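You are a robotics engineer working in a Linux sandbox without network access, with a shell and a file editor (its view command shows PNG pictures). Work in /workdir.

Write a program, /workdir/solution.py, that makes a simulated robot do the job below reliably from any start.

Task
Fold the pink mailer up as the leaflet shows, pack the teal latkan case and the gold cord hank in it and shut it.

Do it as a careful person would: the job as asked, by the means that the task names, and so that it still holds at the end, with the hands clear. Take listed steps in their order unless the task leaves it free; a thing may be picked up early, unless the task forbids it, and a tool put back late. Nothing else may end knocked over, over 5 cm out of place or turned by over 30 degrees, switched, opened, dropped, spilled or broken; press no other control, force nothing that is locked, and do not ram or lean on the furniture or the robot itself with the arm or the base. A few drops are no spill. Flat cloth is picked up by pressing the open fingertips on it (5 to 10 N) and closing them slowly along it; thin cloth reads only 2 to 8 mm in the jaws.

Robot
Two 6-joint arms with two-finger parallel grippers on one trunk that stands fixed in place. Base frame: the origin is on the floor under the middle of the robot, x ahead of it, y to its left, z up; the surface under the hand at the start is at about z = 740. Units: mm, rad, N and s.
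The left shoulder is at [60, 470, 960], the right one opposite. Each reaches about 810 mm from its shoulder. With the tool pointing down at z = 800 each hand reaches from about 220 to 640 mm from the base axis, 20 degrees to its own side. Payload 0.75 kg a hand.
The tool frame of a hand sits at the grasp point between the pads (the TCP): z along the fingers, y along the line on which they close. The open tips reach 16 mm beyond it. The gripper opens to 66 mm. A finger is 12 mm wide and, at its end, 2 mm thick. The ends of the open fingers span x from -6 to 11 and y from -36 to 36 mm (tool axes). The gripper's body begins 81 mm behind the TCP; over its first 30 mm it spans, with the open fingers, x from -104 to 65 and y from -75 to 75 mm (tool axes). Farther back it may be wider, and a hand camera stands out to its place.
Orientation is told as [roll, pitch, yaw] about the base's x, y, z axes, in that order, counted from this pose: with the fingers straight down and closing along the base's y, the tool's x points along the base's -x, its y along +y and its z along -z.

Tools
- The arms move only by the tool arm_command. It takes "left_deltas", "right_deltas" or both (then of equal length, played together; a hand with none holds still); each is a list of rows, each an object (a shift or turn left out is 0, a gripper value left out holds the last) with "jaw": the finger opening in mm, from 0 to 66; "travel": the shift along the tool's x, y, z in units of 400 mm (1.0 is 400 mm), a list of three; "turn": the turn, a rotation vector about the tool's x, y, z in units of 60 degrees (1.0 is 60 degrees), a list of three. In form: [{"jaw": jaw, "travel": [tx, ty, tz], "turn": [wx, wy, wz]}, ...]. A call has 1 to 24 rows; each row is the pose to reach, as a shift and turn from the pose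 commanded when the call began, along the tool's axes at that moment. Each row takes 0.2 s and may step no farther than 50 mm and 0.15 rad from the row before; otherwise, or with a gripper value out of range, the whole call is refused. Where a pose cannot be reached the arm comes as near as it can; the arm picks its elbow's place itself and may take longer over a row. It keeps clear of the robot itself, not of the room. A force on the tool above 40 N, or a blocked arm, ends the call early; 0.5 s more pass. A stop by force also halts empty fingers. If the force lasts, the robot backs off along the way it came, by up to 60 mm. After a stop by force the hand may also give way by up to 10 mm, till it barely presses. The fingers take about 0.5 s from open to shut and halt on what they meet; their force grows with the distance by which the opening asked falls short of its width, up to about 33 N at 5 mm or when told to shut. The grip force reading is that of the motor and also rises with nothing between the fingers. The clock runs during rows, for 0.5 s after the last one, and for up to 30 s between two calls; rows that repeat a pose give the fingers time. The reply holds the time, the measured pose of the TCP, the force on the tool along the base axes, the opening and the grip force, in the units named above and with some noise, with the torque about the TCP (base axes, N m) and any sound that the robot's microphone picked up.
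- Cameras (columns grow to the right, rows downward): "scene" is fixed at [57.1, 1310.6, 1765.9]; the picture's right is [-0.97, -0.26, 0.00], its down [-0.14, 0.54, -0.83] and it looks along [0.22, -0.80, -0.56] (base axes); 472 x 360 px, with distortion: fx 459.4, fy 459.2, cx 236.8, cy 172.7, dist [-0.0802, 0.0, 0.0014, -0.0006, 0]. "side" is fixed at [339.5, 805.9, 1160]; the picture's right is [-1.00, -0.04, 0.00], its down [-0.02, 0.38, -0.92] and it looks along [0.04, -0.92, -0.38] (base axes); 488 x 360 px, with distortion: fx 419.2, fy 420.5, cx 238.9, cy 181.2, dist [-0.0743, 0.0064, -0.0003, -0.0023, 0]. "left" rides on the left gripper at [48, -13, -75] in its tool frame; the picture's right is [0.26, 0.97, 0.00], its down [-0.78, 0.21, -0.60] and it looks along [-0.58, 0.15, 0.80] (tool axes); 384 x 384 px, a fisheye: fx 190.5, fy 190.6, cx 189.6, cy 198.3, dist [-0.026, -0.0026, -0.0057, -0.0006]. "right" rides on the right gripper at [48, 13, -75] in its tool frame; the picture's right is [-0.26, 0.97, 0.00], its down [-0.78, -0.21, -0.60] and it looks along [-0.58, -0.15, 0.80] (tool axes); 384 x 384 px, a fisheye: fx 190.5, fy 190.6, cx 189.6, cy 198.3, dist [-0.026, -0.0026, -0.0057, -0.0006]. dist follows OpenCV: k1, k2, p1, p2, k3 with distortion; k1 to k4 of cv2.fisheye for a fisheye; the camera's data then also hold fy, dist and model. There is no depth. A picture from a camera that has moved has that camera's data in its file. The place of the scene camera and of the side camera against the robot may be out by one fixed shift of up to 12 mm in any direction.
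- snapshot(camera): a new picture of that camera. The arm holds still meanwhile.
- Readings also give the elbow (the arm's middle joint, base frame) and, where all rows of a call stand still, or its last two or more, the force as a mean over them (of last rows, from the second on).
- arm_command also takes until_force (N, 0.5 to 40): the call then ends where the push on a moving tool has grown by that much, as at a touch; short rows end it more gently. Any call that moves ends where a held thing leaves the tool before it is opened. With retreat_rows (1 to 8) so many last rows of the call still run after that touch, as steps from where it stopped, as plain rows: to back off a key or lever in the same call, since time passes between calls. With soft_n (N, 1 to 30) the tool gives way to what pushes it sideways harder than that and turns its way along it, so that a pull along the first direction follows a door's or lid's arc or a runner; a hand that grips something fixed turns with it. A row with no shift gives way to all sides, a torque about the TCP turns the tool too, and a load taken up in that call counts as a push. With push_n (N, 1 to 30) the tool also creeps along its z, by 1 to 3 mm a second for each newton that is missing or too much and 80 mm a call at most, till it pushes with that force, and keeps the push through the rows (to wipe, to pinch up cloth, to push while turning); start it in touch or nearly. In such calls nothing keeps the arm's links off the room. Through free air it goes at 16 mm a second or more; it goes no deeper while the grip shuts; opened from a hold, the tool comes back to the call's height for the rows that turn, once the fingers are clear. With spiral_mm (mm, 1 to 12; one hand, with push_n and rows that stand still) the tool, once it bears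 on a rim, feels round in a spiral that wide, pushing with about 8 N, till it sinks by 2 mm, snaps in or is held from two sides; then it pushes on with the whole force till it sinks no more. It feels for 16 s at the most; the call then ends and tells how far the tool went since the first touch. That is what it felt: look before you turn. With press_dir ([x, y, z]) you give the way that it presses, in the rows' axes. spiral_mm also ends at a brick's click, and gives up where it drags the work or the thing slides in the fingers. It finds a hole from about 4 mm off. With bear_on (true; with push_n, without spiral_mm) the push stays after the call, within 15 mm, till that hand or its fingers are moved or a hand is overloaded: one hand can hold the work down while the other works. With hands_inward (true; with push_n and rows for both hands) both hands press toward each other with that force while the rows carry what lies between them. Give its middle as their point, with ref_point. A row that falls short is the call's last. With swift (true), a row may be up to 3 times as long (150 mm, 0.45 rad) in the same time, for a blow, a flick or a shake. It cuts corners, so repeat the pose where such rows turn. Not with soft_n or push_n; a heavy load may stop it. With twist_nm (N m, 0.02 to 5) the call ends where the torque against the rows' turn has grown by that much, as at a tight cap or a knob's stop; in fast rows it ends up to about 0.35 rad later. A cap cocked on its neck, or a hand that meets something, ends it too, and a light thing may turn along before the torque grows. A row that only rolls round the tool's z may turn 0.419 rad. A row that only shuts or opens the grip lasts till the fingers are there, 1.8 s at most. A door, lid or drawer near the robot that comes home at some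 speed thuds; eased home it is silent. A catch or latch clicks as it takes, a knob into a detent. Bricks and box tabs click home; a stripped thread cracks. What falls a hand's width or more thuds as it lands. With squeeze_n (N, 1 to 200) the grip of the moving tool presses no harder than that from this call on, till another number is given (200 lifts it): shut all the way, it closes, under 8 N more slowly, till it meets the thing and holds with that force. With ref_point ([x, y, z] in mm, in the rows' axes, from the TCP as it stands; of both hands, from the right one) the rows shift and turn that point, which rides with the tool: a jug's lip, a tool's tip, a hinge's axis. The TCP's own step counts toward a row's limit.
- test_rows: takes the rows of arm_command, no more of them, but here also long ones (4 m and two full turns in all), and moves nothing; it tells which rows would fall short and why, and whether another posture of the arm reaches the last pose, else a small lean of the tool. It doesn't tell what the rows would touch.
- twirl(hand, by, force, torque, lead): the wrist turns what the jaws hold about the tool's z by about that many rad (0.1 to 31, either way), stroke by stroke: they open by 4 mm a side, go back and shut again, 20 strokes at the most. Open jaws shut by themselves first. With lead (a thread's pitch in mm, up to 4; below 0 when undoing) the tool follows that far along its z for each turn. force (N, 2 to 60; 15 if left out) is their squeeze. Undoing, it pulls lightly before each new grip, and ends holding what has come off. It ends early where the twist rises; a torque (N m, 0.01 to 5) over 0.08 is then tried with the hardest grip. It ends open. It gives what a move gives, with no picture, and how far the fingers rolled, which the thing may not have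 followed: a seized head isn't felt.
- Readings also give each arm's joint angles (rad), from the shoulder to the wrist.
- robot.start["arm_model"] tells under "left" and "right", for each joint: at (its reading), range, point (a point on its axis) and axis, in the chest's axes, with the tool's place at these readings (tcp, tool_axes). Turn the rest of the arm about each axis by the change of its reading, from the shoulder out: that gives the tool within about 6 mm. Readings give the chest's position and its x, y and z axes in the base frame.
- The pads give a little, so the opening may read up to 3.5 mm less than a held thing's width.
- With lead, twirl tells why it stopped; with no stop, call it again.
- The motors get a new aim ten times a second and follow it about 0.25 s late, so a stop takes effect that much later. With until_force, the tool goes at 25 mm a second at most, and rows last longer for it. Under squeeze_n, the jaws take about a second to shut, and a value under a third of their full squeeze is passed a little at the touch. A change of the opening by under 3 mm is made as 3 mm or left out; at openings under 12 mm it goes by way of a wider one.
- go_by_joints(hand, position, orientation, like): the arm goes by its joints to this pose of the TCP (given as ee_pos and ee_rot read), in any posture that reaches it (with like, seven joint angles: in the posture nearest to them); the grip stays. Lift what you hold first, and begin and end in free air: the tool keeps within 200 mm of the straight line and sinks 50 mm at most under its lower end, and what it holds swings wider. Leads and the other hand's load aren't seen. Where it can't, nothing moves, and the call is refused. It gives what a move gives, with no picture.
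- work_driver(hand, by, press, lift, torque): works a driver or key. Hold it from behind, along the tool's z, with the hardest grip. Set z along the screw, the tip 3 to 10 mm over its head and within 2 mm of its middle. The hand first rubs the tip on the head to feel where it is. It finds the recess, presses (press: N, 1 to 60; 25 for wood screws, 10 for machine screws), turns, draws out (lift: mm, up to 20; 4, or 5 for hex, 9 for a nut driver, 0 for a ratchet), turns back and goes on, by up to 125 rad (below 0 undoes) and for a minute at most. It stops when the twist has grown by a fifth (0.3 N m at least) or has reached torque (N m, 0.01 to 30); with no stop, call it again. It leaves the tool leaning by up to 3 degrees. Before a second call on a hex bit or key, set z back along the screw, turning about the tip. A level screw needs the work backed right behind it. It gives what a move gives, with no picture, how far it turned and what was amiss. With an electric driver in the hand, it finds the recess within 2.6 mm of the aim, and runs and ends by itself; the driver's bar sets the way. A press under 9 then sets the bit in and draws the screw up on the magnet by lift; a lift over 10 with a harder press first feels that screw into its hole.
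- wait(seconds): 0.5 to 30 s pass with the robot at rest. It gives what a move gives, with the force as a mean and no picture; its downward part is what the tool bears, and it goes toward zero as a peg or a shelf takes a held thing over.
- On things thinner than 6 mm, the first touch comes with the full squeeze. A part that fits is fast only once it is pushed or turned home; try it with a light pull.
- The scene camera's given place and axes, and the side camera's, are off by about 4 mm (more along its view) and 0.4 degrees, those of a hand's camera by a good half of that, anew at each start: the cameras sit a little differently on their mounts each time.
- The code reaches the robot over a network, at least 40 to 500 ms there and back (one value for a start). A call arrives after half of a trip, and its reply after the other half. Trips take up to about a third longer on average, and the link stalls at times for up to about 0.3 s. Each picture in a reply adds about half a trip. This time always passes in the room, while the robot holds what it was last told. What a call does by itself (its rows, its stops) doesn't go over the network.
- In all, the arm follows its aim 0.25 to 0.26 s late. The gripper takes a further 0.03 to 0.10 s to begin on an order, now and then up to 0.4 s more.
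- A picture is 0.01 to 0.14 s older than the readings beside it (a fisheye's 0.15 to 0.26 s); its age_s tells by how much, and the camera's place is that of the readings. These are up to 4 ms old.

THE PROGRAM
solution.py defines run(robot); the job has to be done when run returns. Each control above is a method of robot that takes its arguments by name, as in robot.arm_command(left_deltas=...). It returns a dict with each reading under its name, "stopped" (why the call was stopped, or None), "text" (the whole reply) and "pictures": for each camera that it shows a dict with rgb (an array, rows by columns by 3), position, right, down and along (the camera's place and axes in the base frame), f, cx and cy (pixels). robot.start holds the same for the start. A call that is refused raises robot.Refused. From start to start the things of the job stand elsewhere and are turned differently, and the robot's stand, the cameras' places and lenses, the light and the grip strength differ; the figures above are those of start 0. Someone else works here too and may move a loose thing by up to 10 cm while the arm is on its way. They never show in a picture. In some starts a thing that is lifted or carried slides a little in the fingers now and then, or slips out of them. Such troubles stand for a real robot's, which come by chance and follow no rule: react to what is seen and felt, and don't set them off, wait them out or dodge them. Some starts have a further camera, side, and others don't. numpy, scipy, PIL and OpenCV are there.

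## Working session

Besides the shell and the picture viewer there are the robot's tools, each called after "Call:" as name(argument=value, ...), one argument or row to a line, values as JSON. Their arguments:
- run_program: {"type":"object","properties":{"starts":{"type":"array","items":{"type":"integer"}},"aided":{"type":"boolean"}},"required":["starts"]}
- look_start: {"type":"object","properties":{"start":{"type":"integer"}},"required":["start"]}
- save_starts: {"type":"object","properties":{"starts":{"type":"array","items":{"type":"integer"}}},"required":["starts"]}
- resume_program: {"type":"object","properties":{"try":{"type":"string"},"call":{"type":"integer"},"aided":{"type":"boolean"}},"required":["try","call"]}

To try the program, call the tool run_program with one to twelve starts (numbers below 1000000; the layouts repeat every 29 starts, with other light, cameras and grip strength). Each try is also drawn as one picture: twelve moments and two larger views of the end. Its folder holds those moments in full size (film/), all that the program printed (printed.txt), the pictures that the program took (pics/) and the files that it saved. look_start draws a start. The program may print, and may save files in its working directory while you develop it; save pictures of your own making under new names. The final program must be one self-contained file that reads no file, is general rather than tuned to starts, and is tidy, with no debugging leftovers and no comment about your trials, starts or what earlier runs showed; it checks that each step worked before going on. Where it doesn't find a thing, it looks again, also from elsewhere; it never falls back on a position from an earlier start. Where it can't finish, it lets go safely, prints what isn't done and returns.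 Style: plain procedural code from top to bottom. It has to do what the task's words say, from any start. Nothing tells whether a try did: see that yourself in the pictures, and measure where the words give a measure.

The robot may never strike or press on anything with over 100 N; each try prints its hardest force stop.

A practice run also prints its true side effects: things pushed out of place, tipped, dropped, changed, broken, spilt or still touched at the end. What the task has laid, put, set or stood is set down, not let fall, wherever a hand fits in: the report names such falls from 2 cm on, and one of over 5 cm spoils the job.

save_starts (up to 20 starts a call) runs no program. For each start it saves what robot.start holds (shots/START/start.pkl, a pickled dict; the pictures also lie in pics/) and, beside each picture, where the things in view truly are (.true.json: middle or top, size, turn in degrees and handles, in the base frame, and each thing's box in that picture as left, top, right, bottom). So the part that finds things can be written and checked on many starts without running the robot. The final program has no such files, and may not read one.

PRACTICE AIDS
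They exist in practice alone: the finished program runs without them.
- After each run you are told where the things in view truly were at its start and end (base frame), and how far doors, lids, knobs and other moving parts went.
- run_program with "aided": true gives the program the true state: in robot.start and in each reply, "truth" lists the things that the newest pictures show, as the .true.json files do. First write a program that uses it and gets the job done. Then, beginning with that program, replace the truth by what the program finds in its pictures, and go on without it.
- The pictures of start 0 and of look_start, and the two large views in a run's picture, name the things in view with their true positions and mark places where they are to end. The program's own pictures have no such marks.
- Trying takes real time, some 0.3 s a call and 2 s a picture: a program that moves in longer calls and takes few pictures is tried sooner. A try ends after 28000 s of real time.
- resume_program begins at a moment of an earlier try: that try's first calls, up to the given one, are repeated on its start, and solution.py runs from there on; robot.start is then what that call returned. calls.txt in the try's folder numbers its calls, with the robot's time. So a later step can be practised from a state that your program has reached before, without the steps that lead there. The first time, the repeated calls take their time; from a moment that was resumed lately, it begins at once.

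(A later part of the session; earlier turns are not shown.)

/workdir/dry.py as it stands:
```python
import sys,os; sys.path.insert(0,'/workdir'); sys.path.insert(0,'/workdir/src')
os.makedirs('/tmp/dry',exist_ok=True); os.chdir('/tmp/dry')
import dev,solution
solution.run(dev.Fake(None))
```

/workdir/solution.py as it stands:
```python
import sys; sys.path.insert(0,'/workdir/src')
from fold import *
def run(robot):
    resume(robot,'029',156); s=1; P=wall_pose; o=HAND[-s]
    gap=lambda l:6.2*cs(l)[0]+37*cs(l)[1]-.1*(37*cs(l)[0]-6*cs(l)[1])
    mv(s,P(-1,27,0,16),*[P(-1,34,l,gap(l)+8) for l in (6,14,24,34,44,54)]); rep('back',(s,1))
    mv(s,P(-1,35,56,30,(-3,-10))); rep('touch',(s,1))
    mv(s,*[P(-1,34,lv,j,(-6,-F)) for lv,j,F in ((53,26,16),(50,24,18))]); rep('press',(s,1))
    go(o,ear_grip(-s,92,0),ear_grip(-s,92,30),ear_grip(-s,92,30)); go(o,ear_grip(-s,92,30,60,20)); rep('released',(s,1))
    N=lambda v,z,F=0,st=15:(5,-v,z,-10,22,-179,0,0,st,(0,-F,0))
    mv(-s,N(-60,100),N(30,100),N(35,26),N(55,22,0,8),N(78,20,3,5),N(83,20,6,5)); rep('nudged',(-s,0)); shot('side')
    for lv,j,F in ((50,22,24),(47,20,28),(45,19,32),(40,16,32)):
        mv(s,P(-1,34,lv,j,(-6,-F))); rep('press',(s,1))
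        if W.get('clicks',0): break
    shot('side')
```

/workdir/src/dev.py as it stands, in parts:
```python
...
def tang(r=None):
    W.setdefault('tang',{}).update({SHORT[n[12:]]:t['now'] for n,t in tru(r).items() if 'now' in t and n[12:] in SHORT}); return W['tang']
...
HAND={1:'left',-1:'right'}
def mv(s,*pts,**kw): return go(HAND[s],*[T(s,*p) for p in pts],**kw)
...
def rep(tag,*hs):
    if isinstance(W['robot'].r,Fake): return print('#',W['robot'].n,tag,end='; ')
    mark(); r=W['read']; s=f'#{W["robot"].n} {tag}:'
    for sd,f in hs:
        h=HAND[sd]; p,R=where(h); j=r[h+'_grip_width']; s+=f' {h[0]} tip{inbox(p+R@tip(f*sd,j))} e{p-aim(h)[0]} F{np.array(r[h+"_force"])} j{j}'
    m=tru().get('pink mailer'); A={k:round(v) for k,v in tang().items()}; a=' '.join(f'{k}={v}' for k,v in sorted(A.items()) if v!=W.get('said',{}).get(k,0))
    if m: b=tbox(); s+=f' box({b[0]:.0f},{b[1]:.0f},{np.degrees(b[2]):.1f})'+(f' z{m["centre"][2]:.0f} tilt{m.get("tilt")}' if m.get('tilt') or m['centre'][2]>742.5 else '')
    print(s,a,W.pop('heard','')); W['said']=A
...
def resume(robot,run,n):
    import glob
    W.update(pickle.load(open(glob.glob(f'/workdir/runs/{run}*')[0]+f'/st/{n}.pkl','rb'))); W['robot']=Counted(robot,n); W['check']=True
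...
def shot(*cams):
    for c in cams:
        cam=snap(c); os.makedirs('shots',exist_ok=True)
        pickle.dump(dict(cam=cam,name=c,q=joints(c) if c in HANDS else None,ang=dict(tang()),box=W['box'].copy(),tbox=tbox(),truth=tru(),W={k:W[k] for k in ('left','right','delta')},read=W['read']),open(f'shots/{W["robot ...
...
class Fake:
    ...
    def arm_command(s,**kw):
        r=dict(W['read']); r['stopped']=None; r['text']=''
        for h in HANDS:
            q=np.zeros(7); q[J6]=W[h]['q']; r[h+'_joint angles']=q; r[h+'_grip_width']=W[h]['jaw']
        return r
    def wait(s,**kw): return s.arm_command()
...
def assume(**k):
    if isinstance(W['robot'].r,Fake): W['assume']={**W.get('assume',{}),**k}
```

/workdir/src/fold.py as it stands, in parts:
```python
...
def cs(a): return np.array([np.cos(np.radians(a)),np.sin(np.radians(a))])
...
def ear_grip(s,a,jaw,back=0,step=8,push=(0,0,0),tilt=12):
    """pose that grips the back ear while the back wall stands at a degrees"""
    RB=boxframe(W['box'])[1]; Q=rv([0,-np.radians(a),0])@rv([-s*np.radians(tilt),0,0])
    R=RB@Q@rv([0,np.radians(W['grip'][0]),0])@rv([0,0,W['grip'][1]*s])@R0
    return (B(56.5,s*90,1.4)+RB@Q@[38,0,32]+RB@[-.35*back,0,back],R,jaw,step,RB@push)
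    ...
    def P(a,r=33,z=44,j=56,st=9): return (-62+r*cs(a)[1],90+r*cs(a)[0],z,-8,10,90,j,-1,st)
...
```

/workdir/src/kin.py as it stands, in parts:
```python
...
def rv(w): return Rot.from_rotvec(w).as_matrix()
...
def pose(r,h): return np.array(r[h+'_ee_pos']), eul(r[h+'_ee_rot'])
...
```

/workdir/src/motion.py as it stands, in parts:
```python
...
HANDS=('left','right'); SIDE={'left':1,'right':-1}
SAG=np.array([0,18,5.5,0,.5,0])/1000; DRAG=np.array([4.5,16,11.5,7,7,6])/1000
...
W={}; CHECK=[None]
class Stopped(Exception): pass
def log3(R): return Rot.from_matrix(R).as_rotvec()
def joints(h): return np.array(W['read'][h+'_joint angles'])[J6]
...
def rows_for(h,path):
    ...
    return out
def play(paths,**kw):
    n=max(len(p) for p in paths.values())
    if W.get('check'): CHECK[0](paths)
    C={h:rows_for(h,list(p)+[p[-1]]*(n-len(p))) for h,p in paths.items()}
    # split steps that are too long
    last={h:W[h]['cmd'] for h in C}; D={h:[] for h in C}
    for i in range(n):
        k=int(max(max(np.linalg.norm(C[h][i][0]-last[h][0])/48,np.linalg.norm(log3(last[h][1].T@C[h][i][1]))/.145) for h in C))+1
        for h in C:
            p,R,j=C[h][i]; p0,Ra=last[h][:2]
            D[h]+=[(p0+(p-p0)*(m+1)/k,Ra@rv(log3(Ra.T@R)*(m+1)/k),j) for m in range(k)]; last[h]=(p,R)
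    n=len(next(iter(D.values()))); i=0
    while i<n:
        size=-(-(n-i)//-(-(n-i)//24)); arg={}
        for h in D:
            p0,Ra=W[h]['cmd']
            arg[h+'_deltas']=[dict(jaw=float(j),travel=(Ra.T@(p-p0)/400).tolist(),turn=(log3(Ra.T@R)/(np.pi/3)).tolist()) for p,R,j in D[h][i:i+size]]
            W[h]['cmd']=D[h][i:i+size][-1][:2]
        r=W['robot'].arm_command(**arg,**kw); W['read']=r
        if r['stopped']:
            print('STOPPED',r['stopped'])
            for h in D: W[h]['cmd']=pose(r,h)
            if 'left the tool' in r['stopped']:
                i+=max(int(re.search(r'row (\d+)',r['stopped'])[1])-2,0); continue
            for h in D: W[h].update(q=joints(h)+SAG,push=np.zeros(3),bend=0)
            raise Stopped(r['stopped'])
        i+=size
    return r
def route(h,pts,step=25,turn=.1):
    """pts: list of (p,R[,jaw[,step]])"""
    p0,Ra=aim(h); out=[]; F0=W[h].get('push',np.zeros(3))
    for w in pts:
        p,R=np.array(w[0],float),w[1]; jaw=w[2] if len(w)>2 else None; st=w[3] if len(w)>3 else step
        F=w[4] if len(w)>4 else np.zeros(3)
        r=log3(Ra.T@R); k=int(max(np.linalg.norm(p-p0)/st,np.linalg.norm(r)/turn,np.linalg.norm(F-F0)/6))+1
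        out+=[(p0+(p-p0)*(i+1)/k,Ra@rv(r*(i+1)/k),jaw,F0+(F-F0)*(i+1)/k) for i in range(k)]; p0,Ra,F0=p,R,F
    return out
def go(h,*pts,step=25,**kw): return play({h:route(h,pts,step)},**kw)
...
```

```bash
cd /workdir && cut -c1-220 runs/038_start18/printed.txt | grep -v '^$'; ls runs/038_start18; cut -c1-220 runs/039_start18/printed.txt | grep -v '^$' | head -20
```

```text
#189 lean-12: l tip[-19.7  92.9  42. ] e[0.4 2.6 1.3] F[-3.9 -2.5 17.3] j9.0 box(358,2,-3.0) innerL=104 topL=76 
   grip 24.0 {'outerL': 90.3, 'topL': 76.1, 'innerL': 104.2}
#191 lean-17: l tip[-19.9  93.   40.6] e[0.1 2.8 0.2] F[-4.5  0.3 19.8] j10.2 box(358,2,-3.0) innerL=101 topL=79 
   grip 27.8 {'outerL': 90.4, 'topL': 78.9, 'innerL': 101.4}
   near at #192 of 1 rows: {'hands rail': (6, 0)}
#193 lean-22: l tip[-20.   93.5  40.6] e[0.  3.2 0.3] F[-4.1  1.  19.2] j12.3 box(358,2,-3.0) topL=80  [192: heard: click, click]
   grip 29.9 {'outerL': 90.4, 'topL': 79.7, 'innerL': 100.6}
   near at #194 of 11 rows: {'hands rail': (11, 0)}
#195 open: l tip[-19.5  94.1  40.6] e[0.8 4.  3.7] F[ 2.7 -5.4 -2.7] j24.0 box(360,2,-4.0) back=87 bearR=77 innerL=102 topL=77 
   grip 0.5 {'outerL': 89.7, 'topL': 77.0, 'innerL': 102.2}
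#197 clamp: l tip[-18.5  92.7  43.7] e[1.7 3.6 6.8] F[-1.   2.2 -0.1] j16.5 box(360,4,-4.0) bearR=76 
   grip 27.9 {'outerL': 89.6, 'topL': 77.1, 'innerL': 102.1}
#199 lean10: l tip[-18.2  93.4  41.9] e[1.9 3.  6.4] F[-6.7  8.6 20.6] j13.5 box(361,4,-5.0) bearR=75 innerL=96 topL=84 
   grip 18.0 {'outerL': 89.6, 'topL': 84.0, 'innerL': 96.4}
#201 lean5: l tip[-17.6  94.2  40.9] e[2.4 3.8 5.6] F[-8.2  4.6 23.7] j11.1 box(361,4,-5.0) innerL=89 topL=92 
   grip 29.9 {'outerL': 89.6, 'topL': 91.6, 'innerL': 88.8}
#203 lean-2: l tip[-17.8  94.5  39.6] e[2.3 4.  4.5] F[-6.   4.3 23.4] j9.0 box(361,4,-5.0) innerL=88 topL=93 
   grip 30.1 {'outerL': 89.6, 'topL': 93.0, 'innerL': 87.5}
#205 lean-9: l tip[-17.1  93.9  39.9] e[2.8 3.5 5.1] F[-6.3  4.2 23.1] j8.7 box(361,4,-5.0) front=88 innerL=87 
   grip 30.0 {'outerL': 90.4, 'topL': 93.3, 'innerL': 87.2}
#207 lean-16: l tip[-16.3  95.6  38.6] e[3.7 5.1 4. ] F[-5.8  7.1 22.9] j10.2 box(360,4,-4.6) back=88 topL=94 
   grip 29.8 {'outerL': 90.4, 'topL': 93.8, 'innerL': 86.6}
   near at #208 of 2 rows: {'hands rail': (6, 1)}
#209 lean-22: l tip[-16.2  96.   38. ] e[3.7 5.4 3.7] F[-5.3  8.9 23.1] j13.2 box(360,4,-4.6) innerL=86 
   grip 30.5 {'outerL': 90.4, 'topL': 93.9, 'innerL': 86.5}
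calls.txt
film
film.png
pics
printed.txt
shots
solution.py
st
#147 straddle: l tip[-24.9 144.2  31.9] e[ 2.1 -0.8  3. ] F[-4.9  3.8  5.4] j50.1 box(366,-4,-4.0) fearR=100 lid=-1 outerL=79 
   near at #148 of 13 rows: {'l fing-innerL': (-5, 12)}
#148 upright: l tip[-28.7  93.9  47.8] e[ 1.1 -1.4  1.9] F[-3.   7.2  4.3] j50.1 box(365,-4,-3.0) back=85 bearL=105 innerL=54 outerL=91 topL=13 
#149 touch: l tip[-29.8  90.7  37.3] e[ 0.1 -1.9  3.1] F[ 1.4 -2.2 12.1] j32.1 box(359,-8,0.0) bearL=103 bearR=82 innerL=102 outerL=88 topL=16 
#150 press: l tip[-29.6  86.6  45.7] e[ 0.  -6.4 12.9] F[-3.7  5.1 29.8] j22.8 box(359,-8,0.0) bearL=110 fearL=104 innerL=109 outerL=92 topL=13 
#152 pressed: l tip[-29.2  88.   43.8] e[ 0.4 -5.2 10.8] F[-2.1  3.4 24.3] j19.2 box(359,-8,0.0) back=86 bearL=92 fearL=90 innerL=133 outerL=90 topL=14 
STOPPED stopped in row 12 (left hand): the held thing left the tool; the commanded pose is now the measured one
#154 rolled: l tip[-28.8  86.9  43.7] e[ 0.9 -5.3  3.8] F[-1.9  2.6 -0.1] j19.5 box(361,-8,0.0) bearL=91 innerL=132 topL=17 
#155 clamp: l tip[-27.2  87.5  47. ] e[ 2.6 -3.5  6.9] F[ 3.7 -6.1 -4.4] j12.6 box(359,-1,-2.0) bearL=90 bearR=79 innerL=128 topL=37 
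#156 lean9: l tip[-27.8  88.9  45. ] e[ 2.  -3.1  5.9] F[-0.2 -0.6  8.6] j10.2 box(359,-1,-2.0) innerL=125 topL=48 
#157 lean4: l tip[-27.5  89.8  43.8] e[ 2.3 -2.3  4.8] F[ 1.2 -3.8 14. ] j8.7 box(359,-1,-2.0) innerL=123 topL=55 
#158 lean-2: l tip[-27.3  90.2  43.8] e[ 2.4 -1.9  4.8] F[ 0.7 -3.4 13. ] j8.1 box(358,-0,-2.0) front=82 innerL=120 topL=60 
#159 lean-9: l tip[-26.8  91.   42.9] e[ 3.  -1.1  3.9] F[ 1.2 -2.5 15. ] j9.3 box(358,-0,-2.0) innerL=119 
#160 lean-16: l tip[-26.9  91.5  42.7] e[ 2.9 -0.6  3.7] F[ 1.2  0.3 14.8] j11.7 box(358,-0,-1.8) bearR=78 topL=61 
   near at #161 of 2 rows: {'hands rail': (6, 1)}
#161 lean-22: l tip[-25.8  92.6  42. ] e[4.1 0.3 3. ] F[-1.9  1.9 14.9] j14.7 box(358,-0,-1.8)  
#162 dwell: l tip[-26.3  91.9  42.1] e[ 3.6 -0.4  3.2] F[-0.2  2.4 16.4] j15.0 box(358,-1,-1.9) bearR=79 
```

```bash
cd /workdir && cat runs/035_start18/solution.py && python3 - <<'E'
import re
s=open('src/motion.py').read()
old=s[s.index("def play("):s.index("def route(")]
new='''def play(paths,**kw):
    n=max(len(p) for p in paths.values())
    if W.get('check'): CHECK[0](paths)
    C={h:rows_for(h,list(paths[h])+[paths[h][-1]]*(n-len(paths[h]))) if h in paths else [(*W[h].get('goal',W[h]['cmd']),W[h]['jaw'])]*n for h in HANDS}
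    for h in HANDS: W[h]['goal']=C[h][-1][:2]
    i=0
    while i<n:
        last={h:W[h]['cmd'] for h in HANDS}; D={h:[] for h in HANDS}; at=[]
        for m in range(i,n):
            k=int(max(max(np.linalg.norm(C[h][m][0]-last[h][0])/48,np.linalg.norm(log3(last[h][1].T@C[h][m][1]))/.145) for h in C))+1
            for h in C:
                p,R,j=C[h][m]; p0,Ra=last[h]
                D[h]+=[(p0+(p-p0)*(t+1)/k,Ra@rv(log3(Ra.T@R)*(t+1)/k),j) for t in range(k)]; last[h]=(p,R)
            at+=[m]*(k-1)+[m+1]
        size=-(-len(at)//-(-len(at)//24)); arg={}
        for h in D:
            p0,Ra=W[h]['cmd']
            arg[h+'_deltas']=[dict(jaw=float(j),travel=(Ra.T@(p-p0)/400).tolist(),turn=(log3(Ra.T@R)/(np.pi/3)).tolist()) for p,R,j in D[h][:size]]
            W[h]['cmd']=D[h][size-1][:2]
        r=W['robot'].arm_command(**arg,**kw); W['read']=r
        if r['stopped']:
            print('STOPPED',r['stopped'][:70])
            for h in D: W[h]['cmd']=pose(r,h)
            if 'left the tool' in r['stopped']:
                row=int(re.search(r'row (\\d+)',r['stopped'])[1]); i=min(at[row-3] if row>2 else i,n-1); continue
            for h in D: W[h].update(q=joints(h)+SAG,push=np.zeros(3),bend=0,goal=W[h]['cmd'])
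            raise Stopped(r['stopped'])
        i=at[size-1]
    return r
'''
open('src/motion.py','w').write(s.replace(old,new))
E
```

```text
import sys; sys.path.insert(0,'/workdir/src')
from fold import *
def run(robot):
    resume(robot,'033',160); s=1; u=-20
    def P(xz,lv,jaw,st=6,F=(0,0),f=1): return (u,93.3+xz[0],xz[1]+1.4,np.interp(lv,[15,33],[-15,-13]),lv,0,jaw,f,st,(0,*F))
    def wait(t,tag,f=1): W['robot'].wait(seconds=t); rep(tag,(s,f)); print('   grip',W['read']['left_finger_force'],{k:v for k,v in tang().items() if k in('outerL','topL','innerL')})
    for lv,j,F,t in ((53,26,20,1),(50,22,28,4),(45,19,30,10),(39,16,30,2),(32,12,28,1),(22,9,24,1),(12,5,20,1),(3,0,16,1),(-3,0,16,1)):
        mv(s,P((-1,33),lv,j,6,(-6,-F))); wait(t,f'lean{lv}')
    shot('side','left')
```

```bash
cd /workdir && grep -n "goal" src/motion.py | head -3; cat > solution.py <<'E'
import sys; sys.path.insert(0,'/workdir/src')
from fold import *
def run(robot):
    resume(robot,'029',156); s=1; P=wall_pose; o=HAND[-s]
    gap=lambda l:6.2*cs(l)[0]+37*cs(l)[1]-.1*(37*cs(l)[0]-6*cs(l)[1])
    mv(s,P(-1,27,0,16),*[P(-1,34,l,gap(l)+8) for l in (6,14,24,34,44,54)]); rep('back',(s,1))
    mv(s,P(-1,35,56,30,(-4,-10))); rep('touch',(s,1))
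    for lv,j,F in ((53,26,20),(50,22,28),(45,19,30)):
        mv(s,*[P(-1,34,lv,j,(-7,-F))]*5); rep('press',(s,1))
    W['robot'].wait(seconds=6); rep('dwell',(s,1))
    mv(s,P(-1,34,45,19,(-3,-20))); rep('ease',(s,1))
    go(o,ear_grip(-s,90,0),ear_grip(-s,90,24),ear_grip(-s,90,24)); rep('open',(s,1)); go(o,ear_grip(-s,90,24,60,20)); rep('released',(s,1))
    N=lambda v,z,F=(0,0),st=15,lv=22:(5,-v,z,-10,lv,-179,60,1,st,(0,-F[0],-F[1]))
    mv(-s,N(-40,110),N(45,110),N(45,34),N(55,29,st=8)); rep('in',(-s,1),(-s,-1))
    mv(-s,N(76,29,(2,0),5),N(84,29,(5,0),5)); rep('nudged',(-s,1),(-s,-1))
    mv(-s,N(84,25,(5,6),3),N(84,25,(5,14),3)); rep('planted',(-s,1),(-s,-1)); shot('side')
    for lv,j,F in ((45,19,26),(44,18,32),(40,16,32)):
        mv(s,*[P(-1,34,lv,j,(-7,-F))]*4); rep('press',(s,1))
        if W.get('clicks',0): break
    shot('side')
E
python3 dry.py | grep -E "near|Error"
```

```text
34:    C={h:rows_for(h,list(paths[h])+[paths[h][-1]]*(n-len(paths[h]))) if h in paths else [(*W[h].get('goal',W[h]['cmd']),W[h]['jaw'])]*n for h in HANDS}
35:    for h in HANDS: W[h]['goal']=C[h][-1][:2]
56:            for h in D: W[h].update(q=joints(h)+SAG,push=np.zeros(3),bend=0,goal=W[h]['cmd'])
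   near at #164 of 4 rows: {'r fing-fearR': (-1, 0)}
   near at #167 of 7 rows: {'hands fing': (5, 6)}
   near at #168 of 4 rows: {'hands fing': (7, 0), 'r fing-innerL': (-1, 2)}
   near at #170 of 5 rows: {'hands fing': (8, 4)}
   near at #171 of 5 rows: {'hands fing': (7, 4)}
   near at #172 of 4 rows: {'hands fing': (4, 0)}
```

Call:
resume_program(
  try="029_start18",
  call=156,
  aided=true,
)

```text
start 18: the program ran to its end; ended at 619 s after 17 calls; force stops 0; side effects: order box is still touched; order box left side is still touched; order box left roll is still touched; order box left inner is still touched; picture: runs/043_start18/film.png
truly, at the start (base frame, mm): pink mailer middle [314.0, 49.0, 741.0], turned -91.0 degrees; teal latkan case middle [396.0, 345.0, 749.0], turned 25.0 degrees; pink mailer inside top [318.0, 49.0, 743.0], turned -91.0 degrees; gold cord hank middle [410.0, -287.0, 748.0], turned -156.0 degrees; pink mailer left back ear middle [404.0, 162.0, 741.0], turned to 0.0 degrees (shut 90.0, open 0.0); pink mailer left outer wall middle [317.0, 174.0, 741.0], turned to -0.0 degrees (shut 90.0, open 0.0); pink mailer left wall top middle [318.0, 209.0, 741.0], turned to 0.0 degrees (shut 90.0, open 0.0); pink mailer left inner wall middle [319.0, 243.0, 741.0], turned to 0.0 degrees (shut 90.0, open 0.0); pink mailer left lid wing middle [492.0, 150.0, 741.0], turned to 0.0 degrees (shut 90.0, open 0.0); pink mailer back wall middle [402.0, 47.0, 741.0], turned to -0.0 degrees (shut 90.0, open 0.0); pink mailer left front ear middle [231.0, 166.0, 741.0], turned to -0.0 degrees (shut 90.0, open 0.0); pink mailer lid middle [489.0, 45.0, 741.0], turned to -0.0 degrees (shut 90.0, open 0.0); pink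 mailer right outer wall middle [311.0, -76.0, 741.0], turned to -0.0 degrees (shut 90.0, open 0.0); pink mailer right wall top middle [310.0, -111.0, 741.0], turned to 0.0 degrees (shut 90.0, open 0.0); pink mailer right front ear middle [225.0, -64.0, 741.0], turned to -0.0 degrees (shut 90.0, open 0.0); pink mailer right inner wall middle [309.0, -145.0, 741.0], turned to 0.0 degrees (shut 90.0, open 0.0)
truly, at the end (base frame, mm): pink mailer middle [365.0, -4.0, 749.0], turned -90.0 degrees; teal latkan case middle [396.0, 345.0, 749.0], turned 25.0 degrees; pink mailer inside top [369.0, -4.0, 751.0], turned -90.0 degrees; gold cord hank middle [410.0, -287.0, 748.0], turned -156.0 degrees; pink mailer left wall top middle [366.0, 92.0, 805.0], turned to 74.1 degrees (shut 90.0, open 0.0); pink mailer left front ear middle [330.0, 89.0, 775.0], turned to 89.4 degrees (shut 90.0, open 0.0); pink mailer left outer wall middle [366.0, 92.0, 773.0], turned to 89.2 degrees (shut 90.0, open 0.0); pink mailer left inner wall middle [366.0, 81.0, 776.0], turned to 98.2 degrees (shut 90.0, open 0.0); pink mailer left back ear middle [401.0, 88.0, 775.0], turned to 89.4 degrees (shut 90.0, open 0.0); pink mailer back wall middle [426.0, -2.0, 780.0], turned to 82.3 degrees (shut 90.0, open 0.0); pink mailer front wall middle [304.0, -1.0, 780.0], turned to 82.5 degrees (shut 90.0, open 0.0); pink mailer left lid wing middle [439.0, 110.0, 857.0], turned to 0.0 degrees (shut 90.0, open 0.0); pink mailer lid middle [438.0, 5.0, 866.0], turned to -0.7 degrees (shut 90.0, open 0.0); pink mailer right front ear middle [328.0, -86.0, 789.0], turned to 100.2 degrees (shut 90.0, open 0.0); pink mailer right back ear middle [400.0, -94.0, 790.0], turned to 83.0 degrees (shut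 90.0, open 0.0); pink mailer right outer wall middle [364.0, -129.0, 759.0], turned to -0.2 degrees (shut 90.0, open 0.0)
truly, parts that move: pink mailer left back ear turns from 90 (shut) to 0 (open) degrees: 0 at the start, 0 to 90.1 on the way, 89.4 at the end; pink mailer left outer wall turns from 90 (shut) to 0 (open) degrees: -0 at the start, -0 to 90.5 on the way, 89.2 at the end; pink mailer left wall top turns from 90 (shut) to 0 (open) degrees: 0 at the start, 0 to 77.5 on the way, 74.1 at the end; pink mailer left inner wall turns from 90 (shut) to 0 (open) degrees: 0 at the start, 0 to 122.5 on the way, 98.2 at the end; pink mailer left lid wing turns from 90 (shut) to 0 (open) degrees: 0 at the start, 0 to 0 on the way, 0 at the end; pink mailer back wall turns from 90 (shut) to 0 (open) degrees: -0 at the start, -0 to 86.1 on the way, 82.3 at the end; pink mailer left front ear turns from 90 (shut) to 0 (open) degrees: -0 at the start, -0 to 90 on the way, 89.4 at the end; pink mailer lid turns from 90 (shut) to 0 (open) degrees: -0 at the start, -0.7 to -0 on the way, -0.7 at the end
#157 back: l tip[-29.5  94.5  31.8] e[ 0.6  1.7 -1.7] F[0.1 0.1 2.8] j41.1 box(361,-5,-2.0) back=86 bearR=80 fearL=89 innerL=79 outerL=86 topL=29 
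#158 touch: l tip[-29.6  92.9  34.3] e[ 0.4  0.3 -0.3] F[2.  1.3 9.7] j30.9 box(360,-5,-1.0) innerL=97 outerL=87 topL=42 
#159 press: l tip[-30.2  91.8  29.7] e[-0.  -2.1 -2.2] F[-0.2  7.9 21.5] j31.2 box(360,-5,-1.0) innerL=87 outerL=89 topL=70 
#160 press: l tip[-30.   92.5  32.4] e[-0.  -1.9  0.9] F[ 1.3  3.2 19. ] j28.5 box(360,-5,-1.0) innerL=85 topL=72 
#161 press: l tip[-29.6  92.5  34.6] e[ 0.2 -2.1  2.9] F[ 0.9  2.4 20.4] j25.5 box(360,-5,-1.0) innerL=86 topL=74 
#162 dwell: l tip[-29.9  92.4  34.2] e[-0.  -2.1  2.4] F[ 0.7  3.7 19.4] j25.2 box(360,-5,-1.0) topL=76 
#163 ease: l tip[-29.6  93.1  34.1] e[ 0.3 -1.6  2.4] F[-2.4  2.1 11.6] j25.5 box(360,-5,-1.0)  

   near at #164 of 4 rows: {'r fing-fearR': (-1, 0)}
#164 open: l tip[-29.3  92.5  35.2] e[ 0.4 -1.5  2.9] F[-1.6  4.3 12.7] j24.0 box(359,-8,-2.5) z746 tilt2 back=82 bearL=89 bearR=83 fearR=108 front=82 topL=77 
#165 released: l tip[-28.7  92.6  35.6] e[ 1.1 -1.3  3.2] F[-0.1  2.6 13. ] j23.7 box(358,-8,-3.0) z747 tilt4 fearR=100 topL=78 
#166 in: r tip[ 6.  54.2 32. ] e[ 1.  -0.8  3.1] F[-3.4 -6.6  4.6] j60.0 r tip[ 7.1 -1.4  9.6] e[ 1.  -0.8  3.1] F[-3.4 -6.6  4.6] j60.0 box(360,-8,-2.5) z747 tilt4 innerL=82 topL=77 

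   near at #167 of 7 rows: {'hands fing': (5, 6)}
#167 nudged: r tip[ 8.7 78.1 31.7] e[ 3.8 -4.8  3.8] F[ -7.8 -24.7  11.3] j57.6 r tip[10.2 24.4 11.1] e[ 3.8 -4.8  3.8] F[ -7.8 -24.7  11.3] j57.6 box(364,-6,-0.7) z752 tilt6 innerL=94 topL=76 

   near at #168 of 4 rows: {'hands fing': (7, 0)}
#168 planted: r tip[ 9.5 79.4 32.3] e[ 4.6 -3.8  7.9] F[ -3.5 -16.2  28.8] j57.9 r tip[11.2 25.6 11. ] e[ 4.6 -3.8  7.9] F[ -3.5 -16.2  28.8] j57.9 box(365,-6,-0.6) z751 tilt6 innerL=96 topL=75 

   near at #170 of 5 rows: {'hands fing': (8, 4)}
#170 press: l tip[-25.8  94.6  35.7] e[4.1 0.9 3.1] F[ 1.7 10.  29.1] j23.1 box(366,-5,-0.4) z750 tilt5 innerL=98 topL=74 

   near at #171 of 5 rows: {'hands fing': (7, 4)}
#171 press: l tip[-28.3  95.8  32.9] e[2.  1.5 0.8] F[ 6.2  2.6 35.2] j23.7 box(365,-5,-0.6) z750 tilt5  

   near at #172 of 4 rows: {'hands fing': (4, 0)}
#172 press: l tip[-27.3  95.8  35.4] e[2.7 1.5 3.2] F[ 0.1  9.4 26.2] j21.6 box(365,-4,-0.6) z749 tilt5
```

```bash
cd /workdir
cat > solution.py <<'E'
import sys; sys.path.insert(0,'/workdir/src')
from fold import *
def run(robot):
    resume(robot,'029',145); s=1; P=wall_pose; o=HAND[-s]; a0=44; C=69*cs(a0+1)+[0,1.4]
    gap=lambda l:6.2*cs(l)[0]+37*cs(l)[1]-.1*(37*cs(l)[0]-6*cs(l)[1])
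    mv(s,P(*C+[50,70],45,50,f=-1,st=25),P(*C+[40,36],45,50,f=-1,st=20),*[P(*C+40*cs(b),45,50,f=-1,st=8) for b in range(70,156,12)]); rep('straddle',(s,1))
    mv(s,*[P(*np.interp(a,[a0,90],[56,46])*cs(a)+2*cs(a-90),45,50,(-3*(a-a0)/(90-a0),0)) for a in np.linspace(a0,90,12)]); rep('upright',(s,1)); assume(outerL=90,topL=13,innerL=54)
    mv(s,*[P(-1,z,lv,j,(-3,0)) for z,lv,j in ((44,38,52),(40,30,52),(35,24,50),(32,22,44),(31,22,38),(31,22,32),(32,22,26),(33,22,21),(33,22,21))]); rep('hooked',(s,1)); assume(topL=45,innerL=110)
    mv(s,P(0,33,22,21))
    go(o,ear_grip(-s,90,0),ear_grip(-s,90,24),ear_grip(-s,90,24)); rep('open',(s,1)); go(o,ear_grip(-s,90,24,60,20)); rep('released',(s,1))
    N=lambda v,z,F=(0,0),st=15,lv=30:(8,-v,z,-9,lv,-179,46,1,st,(0,-F[0],-F[1]))
    mv(-s,N(-40,110),N(20,100),N(35,40),N(50,33,st=8)); rep('in',(-s,1),(-s,-1))
    mv(s,P(-1,33,30,26,(-3,0)))
    mv(-s,N(76,30,(1,0),5),N(84,29,(3,0),5)); rep('nudged',(-s,1),(-s,-1)); assume(topL=55,innerL=125)
    mv(-s,N(84,25,(3,6),3),N(84,25,(3,14),3)); rep('planted',(-s,1),(-s,-1))
    mv(s,*[P(-1,34,l,gap(l)+7,(-4,0)) for l in (36,44,54)],P(-1,35,56,31,(-5,-8))); rep('touch',(s,1)); shot('side')
    for lv,j,F in ((54,28,20),(50,24,28),(47,21,34),(44,18,36)):
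        mv(s,*[P(-1,34,lv,j,(-8,-F))]*5); rep('press',(s,1))
        if W.get('clicks',0): break
    shot('side')
E
python3 dry.py | grep -E "near|Error"
```

```text
   near at #148 of 13 rows: {'l fing-innerL': (-8, 10)}
   near at #151 of 4 rows: {'r fing-fearR': (0, 3)}
   near at #153 of 21 rows: {'hands rail': (11, 20), 'r rail-fearR': (3, 20)}
   near at #155 of 8 rows: {'hands fing': (-1, 7)}
   near at #156 of 4 rows: {'hands fing': (1, 3)}
   near at #157 of 8 rows: {'hands fing': (-1, 0)}
```

```bash
cd /workdir && sed -i 's/lv=30:(8,-v,z,-9,lv,-179,46,1/lv=32:(12,-v,z,-8,lv,-179,43,1/; s/N(-40,110),N(20,100),N(35,40)/N(-20,115),N(25,100),N(38,42)/' solution.py && python3 dry.py | grep -E "near|Error"
```

```text
   near at #148 of 13 rows: {'l fing-innerL': (-8, 10)}
   near at #151 of 4 rows: {'r fing-fearR': (0, 3)}
   near at #153 of 18 rows: {'r eye-lid': (1, 17)}
   near at #155 of 8 rows: {'hands fing': (1, 7), 'r eye-lid': (0, 0)}
   near at #156 of 4 rows: {'hands fing': (2, 0), 'r eye-lid': (1, 3)}
   near at #157 of 8 rows: {'hands fing': (2, 0)}
```

Call:
resume_program(
  try="029_start18",
  call=145,
  aided=true,
)

```text
start 18: the program crashed; ended at 585 s after 10 calls; force stops 1, the hardest at 40 N; side effects: order box left side is still touched; order box left inner is still touched; picture: runs/044_start18/film.png
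truly, at the start (base frame, mm): pink mailer middle [314.0, 49.0, 741.0], turned -91.0 degrees; teal latkan case middle [396.0, 345.0, 749.0], turned 25.0 degrees; pink mailer inside top [318.0, 49.0, 743.0], turned -91.0 degrees; gold cord hank middle [410.0, -287.0, 748.0], turned -156.0 degrees; pink mailer left back ear middle [404.0, 162.0, 741.0], turned to 0.0 degrees (shut 90.0, open 0.0); pink mailer left outer wall middle [317.0, 174.0, 741.0], turned to -0.0 degrees (shut 90.0, open 0.0); pink mailer left wall top middle [318.0, 209.0, 741.0], turned to 0.0 degrees (shut 90.0, open 0.0); pink mailer left inner wall middle [319.0, 243.0, 741.0], turned to 0.0 degrees (shut 90.0, open 0.0); pink mailer left lid wing middle [492.0, 150.0, 741.0], turned to 0.0 degrees (shut 90.0, open 0.0); pink mailer back wall middle [402.0, 47.0, 741.0], turned to -0.0 degrees (shut 90.0, open 0.0); pink mailer left front ear middle [231.0, 166.0, 741.0], turned to -0.0 degrees (shut 90.0, open 0.0); pink mailer lid middle [489.0, 45.0, 741.0], turned to -0.0 degrees (shut 90.0, open 0.0); pink mailer right outer wall middle [311.0, -76.0, 741.0], turned to -0.0 degrees (shut 90.0, open 0.0); pink mailer right wall top middle [310.0, -111.0, 741.0], turned to 0.0 degrees (shut 90.0, open 0.0); pink mailer right front ear middle [225.0, -64.0, 741.0], turned to -0.0 degrees (shut 90.0, open 0.0); pink mailer right inner wall middle [309.0, -145.0, 741.0], turned to 0.0 degrees (shut 90.0, open 0.0)
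truly, at the end (base frame, mm): pink mailer middle [419.0, 24.0, 741.0], turned -66.0 degrees; teal latkan case middle [396.0, 345.0, 749.0], turned 25.0 degrees; pink mailer inside top [423.0, 26.0, 743.0], turned -66.0 degrees; gold cord hank middle [410.0, -287.0, 748.0], turned -156.0 degrees; pink mailer left wall top middle [381.0, 107.0, 808.0], turned to -1.0 degrees (shut 90.0, open 0.0); pink mailer left front ear middle [349.0, 86.0, 776.0], turned to 100.4 degrees (shut 90.0, open 0.0); pink mailer left inner wall middle [393.0, 82.0, 798.0], turned to 115.1 degrees (shut 90.0, open 0.0); pink mailer left outer wall middle [381.0, 108.0, 773.0], turned to 91.9 degrees (shut 90.0, open 0.0); pink mailer front wall middle [362.0, -2.0, 772.0], turned to 79.2 degrees (shut 90.0, open 0.0); pink mailer back wall middle [473.0, 49.0, 773.0], turned to 84.9 degrees (shut 90.0, open 0.0); pink mailer left back ear middle [420.0, 111.0, 774.0], turned to 117.0 degrees (shut 90.0, open 0.0); pink mailer lid middle [481.0, 52.0, 859.0], turned to -0.5 degrees (shut 90.0, open 0.0); pink mailer left lid wing middle [437.0, 148.0, 859.0], turned to 0.0 degrees (shut 90.0, open 0.0); pink mailer right front ear middle [420.0, -70.0, 776.0], turned to 99.3 degrees (shut 90.0, open 0.0); pink mailer right back ear middle [489.0, -46.0, 774.0], turned to 83.0 degrees (shut 90.0, open 0.0); pink mailer right outer wall middle [471.0, -90.0, 742.0], turned to 0.0 degrees (shut 90.0, open 0.0)
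truly, parts that move: pink mailer left back ear turns from 90 (shut) to 0 (open) degrees: 0 at the start, 0 to 134.1 on the way, 117 at the end; pink mailer left outer wall turns from 90 (shut) to 0 (open) degrees: -0 at the start, -0 to 92.8 on the way, 91.9 at the end; pink mailer left wall top turns from 90 (shut) to 0 (open) degrees: 0 at the start, -1.2 to 12.8 on the way, -1 at the end; pink mailer left inner wall turns from 90 (shut) to 0 (open) degrees: 0 at the start, 0 to 115.2 on the way, 115.1 at the end; pink mailer left lid wing turns from 90 (shut) to 0 (open) degrees: 0 at the start, 0 to 0 on the way, 0 at the end; pink mailer back wall turns from 90 (shut) to 0 (open) degrees: -0 at the start, -0 to 85.6 on the way, 84.9 at the end; pink mailer left front ear turns from 90 (shut) to 0 (open) degrees: -0 at the start, -0 to 104.5 on the way, 100.4 at the end; pink mailer lid turns from 90 (shut) to 0 (open) degrees: -0 at the start, -0.8 to -0 on the way, -0.5 at the end
#147 straddle: l tip[-24.1 142.1  34.4] e[3.1 0.6 1.9] F[-3.1  3.3  3.3] j49.8 box(366,-4,-4.0) fearR=100 innerL=32 lid=-1 outerL=80 topL=5 

   near at #148 of 13 rows: {'l fing-innerL': (-3, 12)}
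#148 upright: l tip[-28.2  94.2  48.4] e[ 1.7 -1.   2.3] F[-3.2  6.1  4. ] j49.8 box(365,-4,-4.0) bearL=105 innerL=54 outerL=91 topL=13 
#149 hooked: l tip[-25.2  89.1  48.8] e[ 4.1 -7.7 18.3] F[-4.4  1.8 13.3] j32.4 box(364,-5,-3.1) back=85 bearL=134 fearL=104 fearR=99 innerL=101 outerL=93 topL=8 

   near at #151 of 4 rows: {'r fing-fearR': (0, 3)}
#151 open: l tip[-25.   89.6  50.4] e[ 4.5 -6.2 18.9] F[-3.7  0.9 14.8] j27.9 box(365,-5,-2.6) bearL=130 bearR=83 fearL=103 innerL=109 topL=0 
#152 released: l tip[-24.6  89.5  51.3] e[ 4.8 -6.1 19.8] F[-2.4  0.7 14.3] j27.6 box(365,-5,-3.0) bearL=128 innerL=110 outerL=92 

   near at #153 of 18 rows: {'r eye-lid': (3, 16), 'r rail-fearR': (2, 17)}
#153 in: r tip[24.2 49.8 52.9] e[11.9 -0.2 19.2] F[ -7.6 -20.9  20.8] j42.3 r tip[25.3 14.6 29.5] e[11.9 -0.2 19.2] F[ -7.6 -20.9  20.8] j42.3 box(384,3,5.0) bearL=126 fearL=102 innerL=108 topL=3 

   near at #155 of 8 rows: {'hands fing': (1, 7), 'r eye-lid': (1, 0)}
STOPPED stopped in row 8 (right hand): the force on the tool passed its limit 
Traceback (most recent call last):
  File "solution.py", line 14, in run
    mv(-s,N(76,30,(1,0),5),N(84,29,(3,0),5)); rep('nudged',(-s,1),(-s,-1)); assume(topL=55,innerL=125)
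    ~~^^^^^^^^^^^^^^^^^^^^^^^^^^^^^^^^^^^^^^
  File "/workdir/src/dev.py", line 32, in mv
    def mv(s,*pts,**kw): return go(HAND[s],*[T(s,*p) for p in pts],**kw)
                                ~~^^^^^^^^^^^^^^^^^^^^^^^^^^^^^^^^^^^^^^
  File "/workdir/src/motion.py", line 69, in go
    def go(h,*pts,step=25,**kw): return play({h:route(h,pts,step)},**kw)
                                        ~~~~^^^^^^^^^^^^^^^^^^^^^^^^^^^^
  File "/workdir/src/motion.py", line 57, in play
    raise Stopped(r['stopped'])
motion.Stopped: stopped in row 8 (right hand): the force on the tool passed its limit at 40 N (the readings are from after the stop); the commanded pose is now the measured one
```

```bash
cd /workdir && cut -c1-230 runs/029_start18/printed.txt | grep -v '^$' | tail -22; cat runs/029_start18/solution.py
```

```text
#122 hold: r tip[  9.9 -32.8   2.5] e[-2.1  1.3 -0.3] F[ 2.3  2.8 24.2] j0.0 box(370,0,-3.1)  
#123 push: l tip[  1.9 223.6   1. ] e[2.1 1.6 1.2] F[-3.2 14.1 -1.3] j31.8 r tip[ 10.  -33.6   2.2] e[-2.   0.6 -0.6] F[ 0.1 -1.5 26.9] j0.0 box(370,0,-3.1)  
#124 lifted: l tip[  1.3 194.1  53.9] e[1.3 2.2 1.6] F[-1.9  6.1  3.4] j30.6 r tip[ 10.  -33.6   2.2] e[-2.   0.6 -0.6] F[ 2.2  3.2 25.6] j0.0 box(370,0,-3.1) innerL=52 topL=9 
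#125 free: box(370,0,-3.1) innerL=19 topL=-1 
#128 gripped: l tip[ -0.5 168.1  37.2] e[-0.5 -1.3 -2.1] F[ 5.7 -6.3 -1.1] j1.8 box(370,0,-3.1) innerL=56 outerL=8 topL=11 
#129 raised: l tip[-2.6 96.1 92.9] e[-2.5  0.1 -9. ] F[-2.6  7.2 -4.6] j1.8 r tip[  8.3 -32.6   3.2] e[-2.9  1.6  0.5] F[ 1.5  1.4 24.3] j0.0 box(368,0,-1.9) innerL=30 outerL=79 topL=5 
#132 free: box(368,0,-1.9) outerL=44 topL=4 
#138 hold: l tip[-21.5  52.5   2.7] e[-1.6  0.5 -0.1] F[-1.4  0.4 24. ] j0.0 box(368,-0,-2.1) fearR=99 outerL=43 
   near at #139 of 3 rows: {'l fing-front': (0, 2)}
#141 gripped: r tip[ 72.3 -94.6  29.1] e[ 2.5 -0.5 -1.9] F[-3.3 -0.5  5. ] j1.8 box(368,-3,-2.8) back=27 bearR=79 
   near at #142 of 12 rows: {'hands rail': (10, 11), 'r fing-fearR': (0, 11)}
#142 raised: r tip[ 39.  -95.4  30.5] e[ 2.4 -1.3  3.6] F[3.3 0.6 4.8] j1.8 l tip[-22.9  52.5   5.5] e[-2.8  0.6  2.7] F[ 0.3  0.1 14.7] j0.0 box(366,-4,-3.7) back=86 front=79 
   near at #144 of 2 rows: {'hands rail': (10, 0), 'r fing-fearR': (-1, 0)}
   near at #145 of 14 rows: {'hands rail': (11, 0), 'l fing-front': (0, 0)}
#145 off: r tip[ 39.3 -95.8  29.9] e[ 2.7 -1.6  2.9] F[ 4.1  1.4 16.4] j1.8 box(366,-4,-4.0) fearR=100 lid=-1 
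#147 straddle: l tip[-22.4 143.   32.3] e[ 1.5 -1.9  3.3] F[-4.7  4.9  7.3] j50.1 box(366,-4,-4.0) outerL=80 
   near at #149 of 13 rows: {'l fing-innerL': (-5, 12)}
#149 upright: l tip[-27.3  94.1  49.1] e[ 0.7 -1.2  1.8] F[-3.3  6.5  3.9] j50.1 r tip[ 39.  -95.9  30.2] e[ 2.4 -1.8  3.3] F[ 5.2 -0.9 16.1] j1.8 box(365,-4,-3.0) back=85 bearL=105 innerL=53 outerL=91 topL=13 
   near at #151 of 8 rows: {'l q4': (0.25, 3)}
#151 half: l tip[-28.3  91.9  41.7] e[-0.4 -2.8  2.4] F[-2.2  4.1  3.3] j47.1 r tip[ 39.2 -95.8  30.4] e[ 2.6 -1.7  3.4] F[ 2.5  0.5 15.6] j1.8 box(364,-4,-2.9) bearL=110 innerL=99 outerL=92 topL=16 
#152 down: l tip[-26.3  90.4  36.2] e[ 1.3 -4.6  7.9] F[-1.9  5.7  8.7] j20.7 r tip[ 39.  -95.9  30.2] e[ 2.4 -1.8  3.3] F[ 2.4 -0.9 18.2] j1.8 box(364,-5,-3.1) bearL=91 fearL=90 innerL=126 outerL=90 topL=31 
#154 pinch: l tip[-26.7  91.2  32.2] e[ 0.9 -5.8  3.9] F[ 2.6 -8.8 -0.2] j9.0 r tip[ 37.9 -94.9  30.2] e[ 1.3 -0.8  3.3] F[ 2.2  0.9 16.7] j1.8 box(363,-4,-3.1) bearL=90 fearR=99 front=80 innerL=123 topL=54 
import sys; sys.path.insert(0,'/workdir/src')
from fold import *
def run(robot):
    resume(robot,'027',120)
    park(1); hold(-1,12,34,0,18,0,(0,-3,-20)); stand_side(1); unhold(-1)
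    if tang()['outerL']<20 and not isinstance(robot,Fake): return
    park(-1,0,-90,-179); mv(1,(-15,150,150,0,5,0,0),(-15,50,130,0,0,0,0))
    hold(1,-20,52,0,0,0,(0,0,-14)); mv(1,(-20,52,2.8,-17,2,0,0,0,4,(-2,0,-14))); raise_back(-1,30,92,52,-179); assume(back=88); shot('side')
    go('right',ear_grip(-1,92,0,0,8,(0,0,-8))); mv(1,(-18,52,8,-17,2,0,0),(-18,52,130,-17,2,0,0),(-25,190,135,-10,15,0,0)); rep('off',(-1,0))
    roll_side(1,40)
```

```bash
cd /workdir
python3 - <<'E'
s=open('solution.py').read()
a=s.index("    mv(s,*[P(*np.interp(a,[a0,90]"); b=s.index("    go(o,ear_grip(-s,90,0)")
s=s[:a]+'''    mv(s,P(30,42,45,52),P(12,45,45,56),P(3.5,44,45,58)); rep('upright',(s,1)); assume(outerL=90,topL=13,innerL=54)
    mv(s,*[P(3.5,z,lv,j) for z,lv,j in ((38,38,62),(33,30,62),(32,22,62))]); rep('down',(s,1))
    for js in ((56,50),(44,38),(32,26)): mv(s,*[P(3,32,22,j) for j in js for _ in (0,1)]); rep('closing',(s,1))
    mv(s,P(1,32,22,21),P(0,32,22,20),P(0,32,22,20)); rep('hooked',(s,1)); assume(topL=45,innerL=110)
    if tang()['bearL']>100: return
'''+s[b:]
open('solution.py','w').write(s)
E
python3 dry.py | grep -E "near|Error"
```

```text
   near at #148 of 10 rows: {'l fing-innerL': (-5, 8)}
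   near at #154 of 4 rows: {'r fing-fearR': (0, 3)}
   near at #156 of 18 rows: {'r eye-lid': (1, 17)}
   near at #158 of 8 rows: {'hands fing': (1, 7), 'r eye-lid': (0, 0)}
   near at #159 of 4 rows: {'hands fing': (2, 0), 'r eye-lid': (1, 3)}
   near at #160 of 8 rows: {'hands fing': (2, 0)}
```

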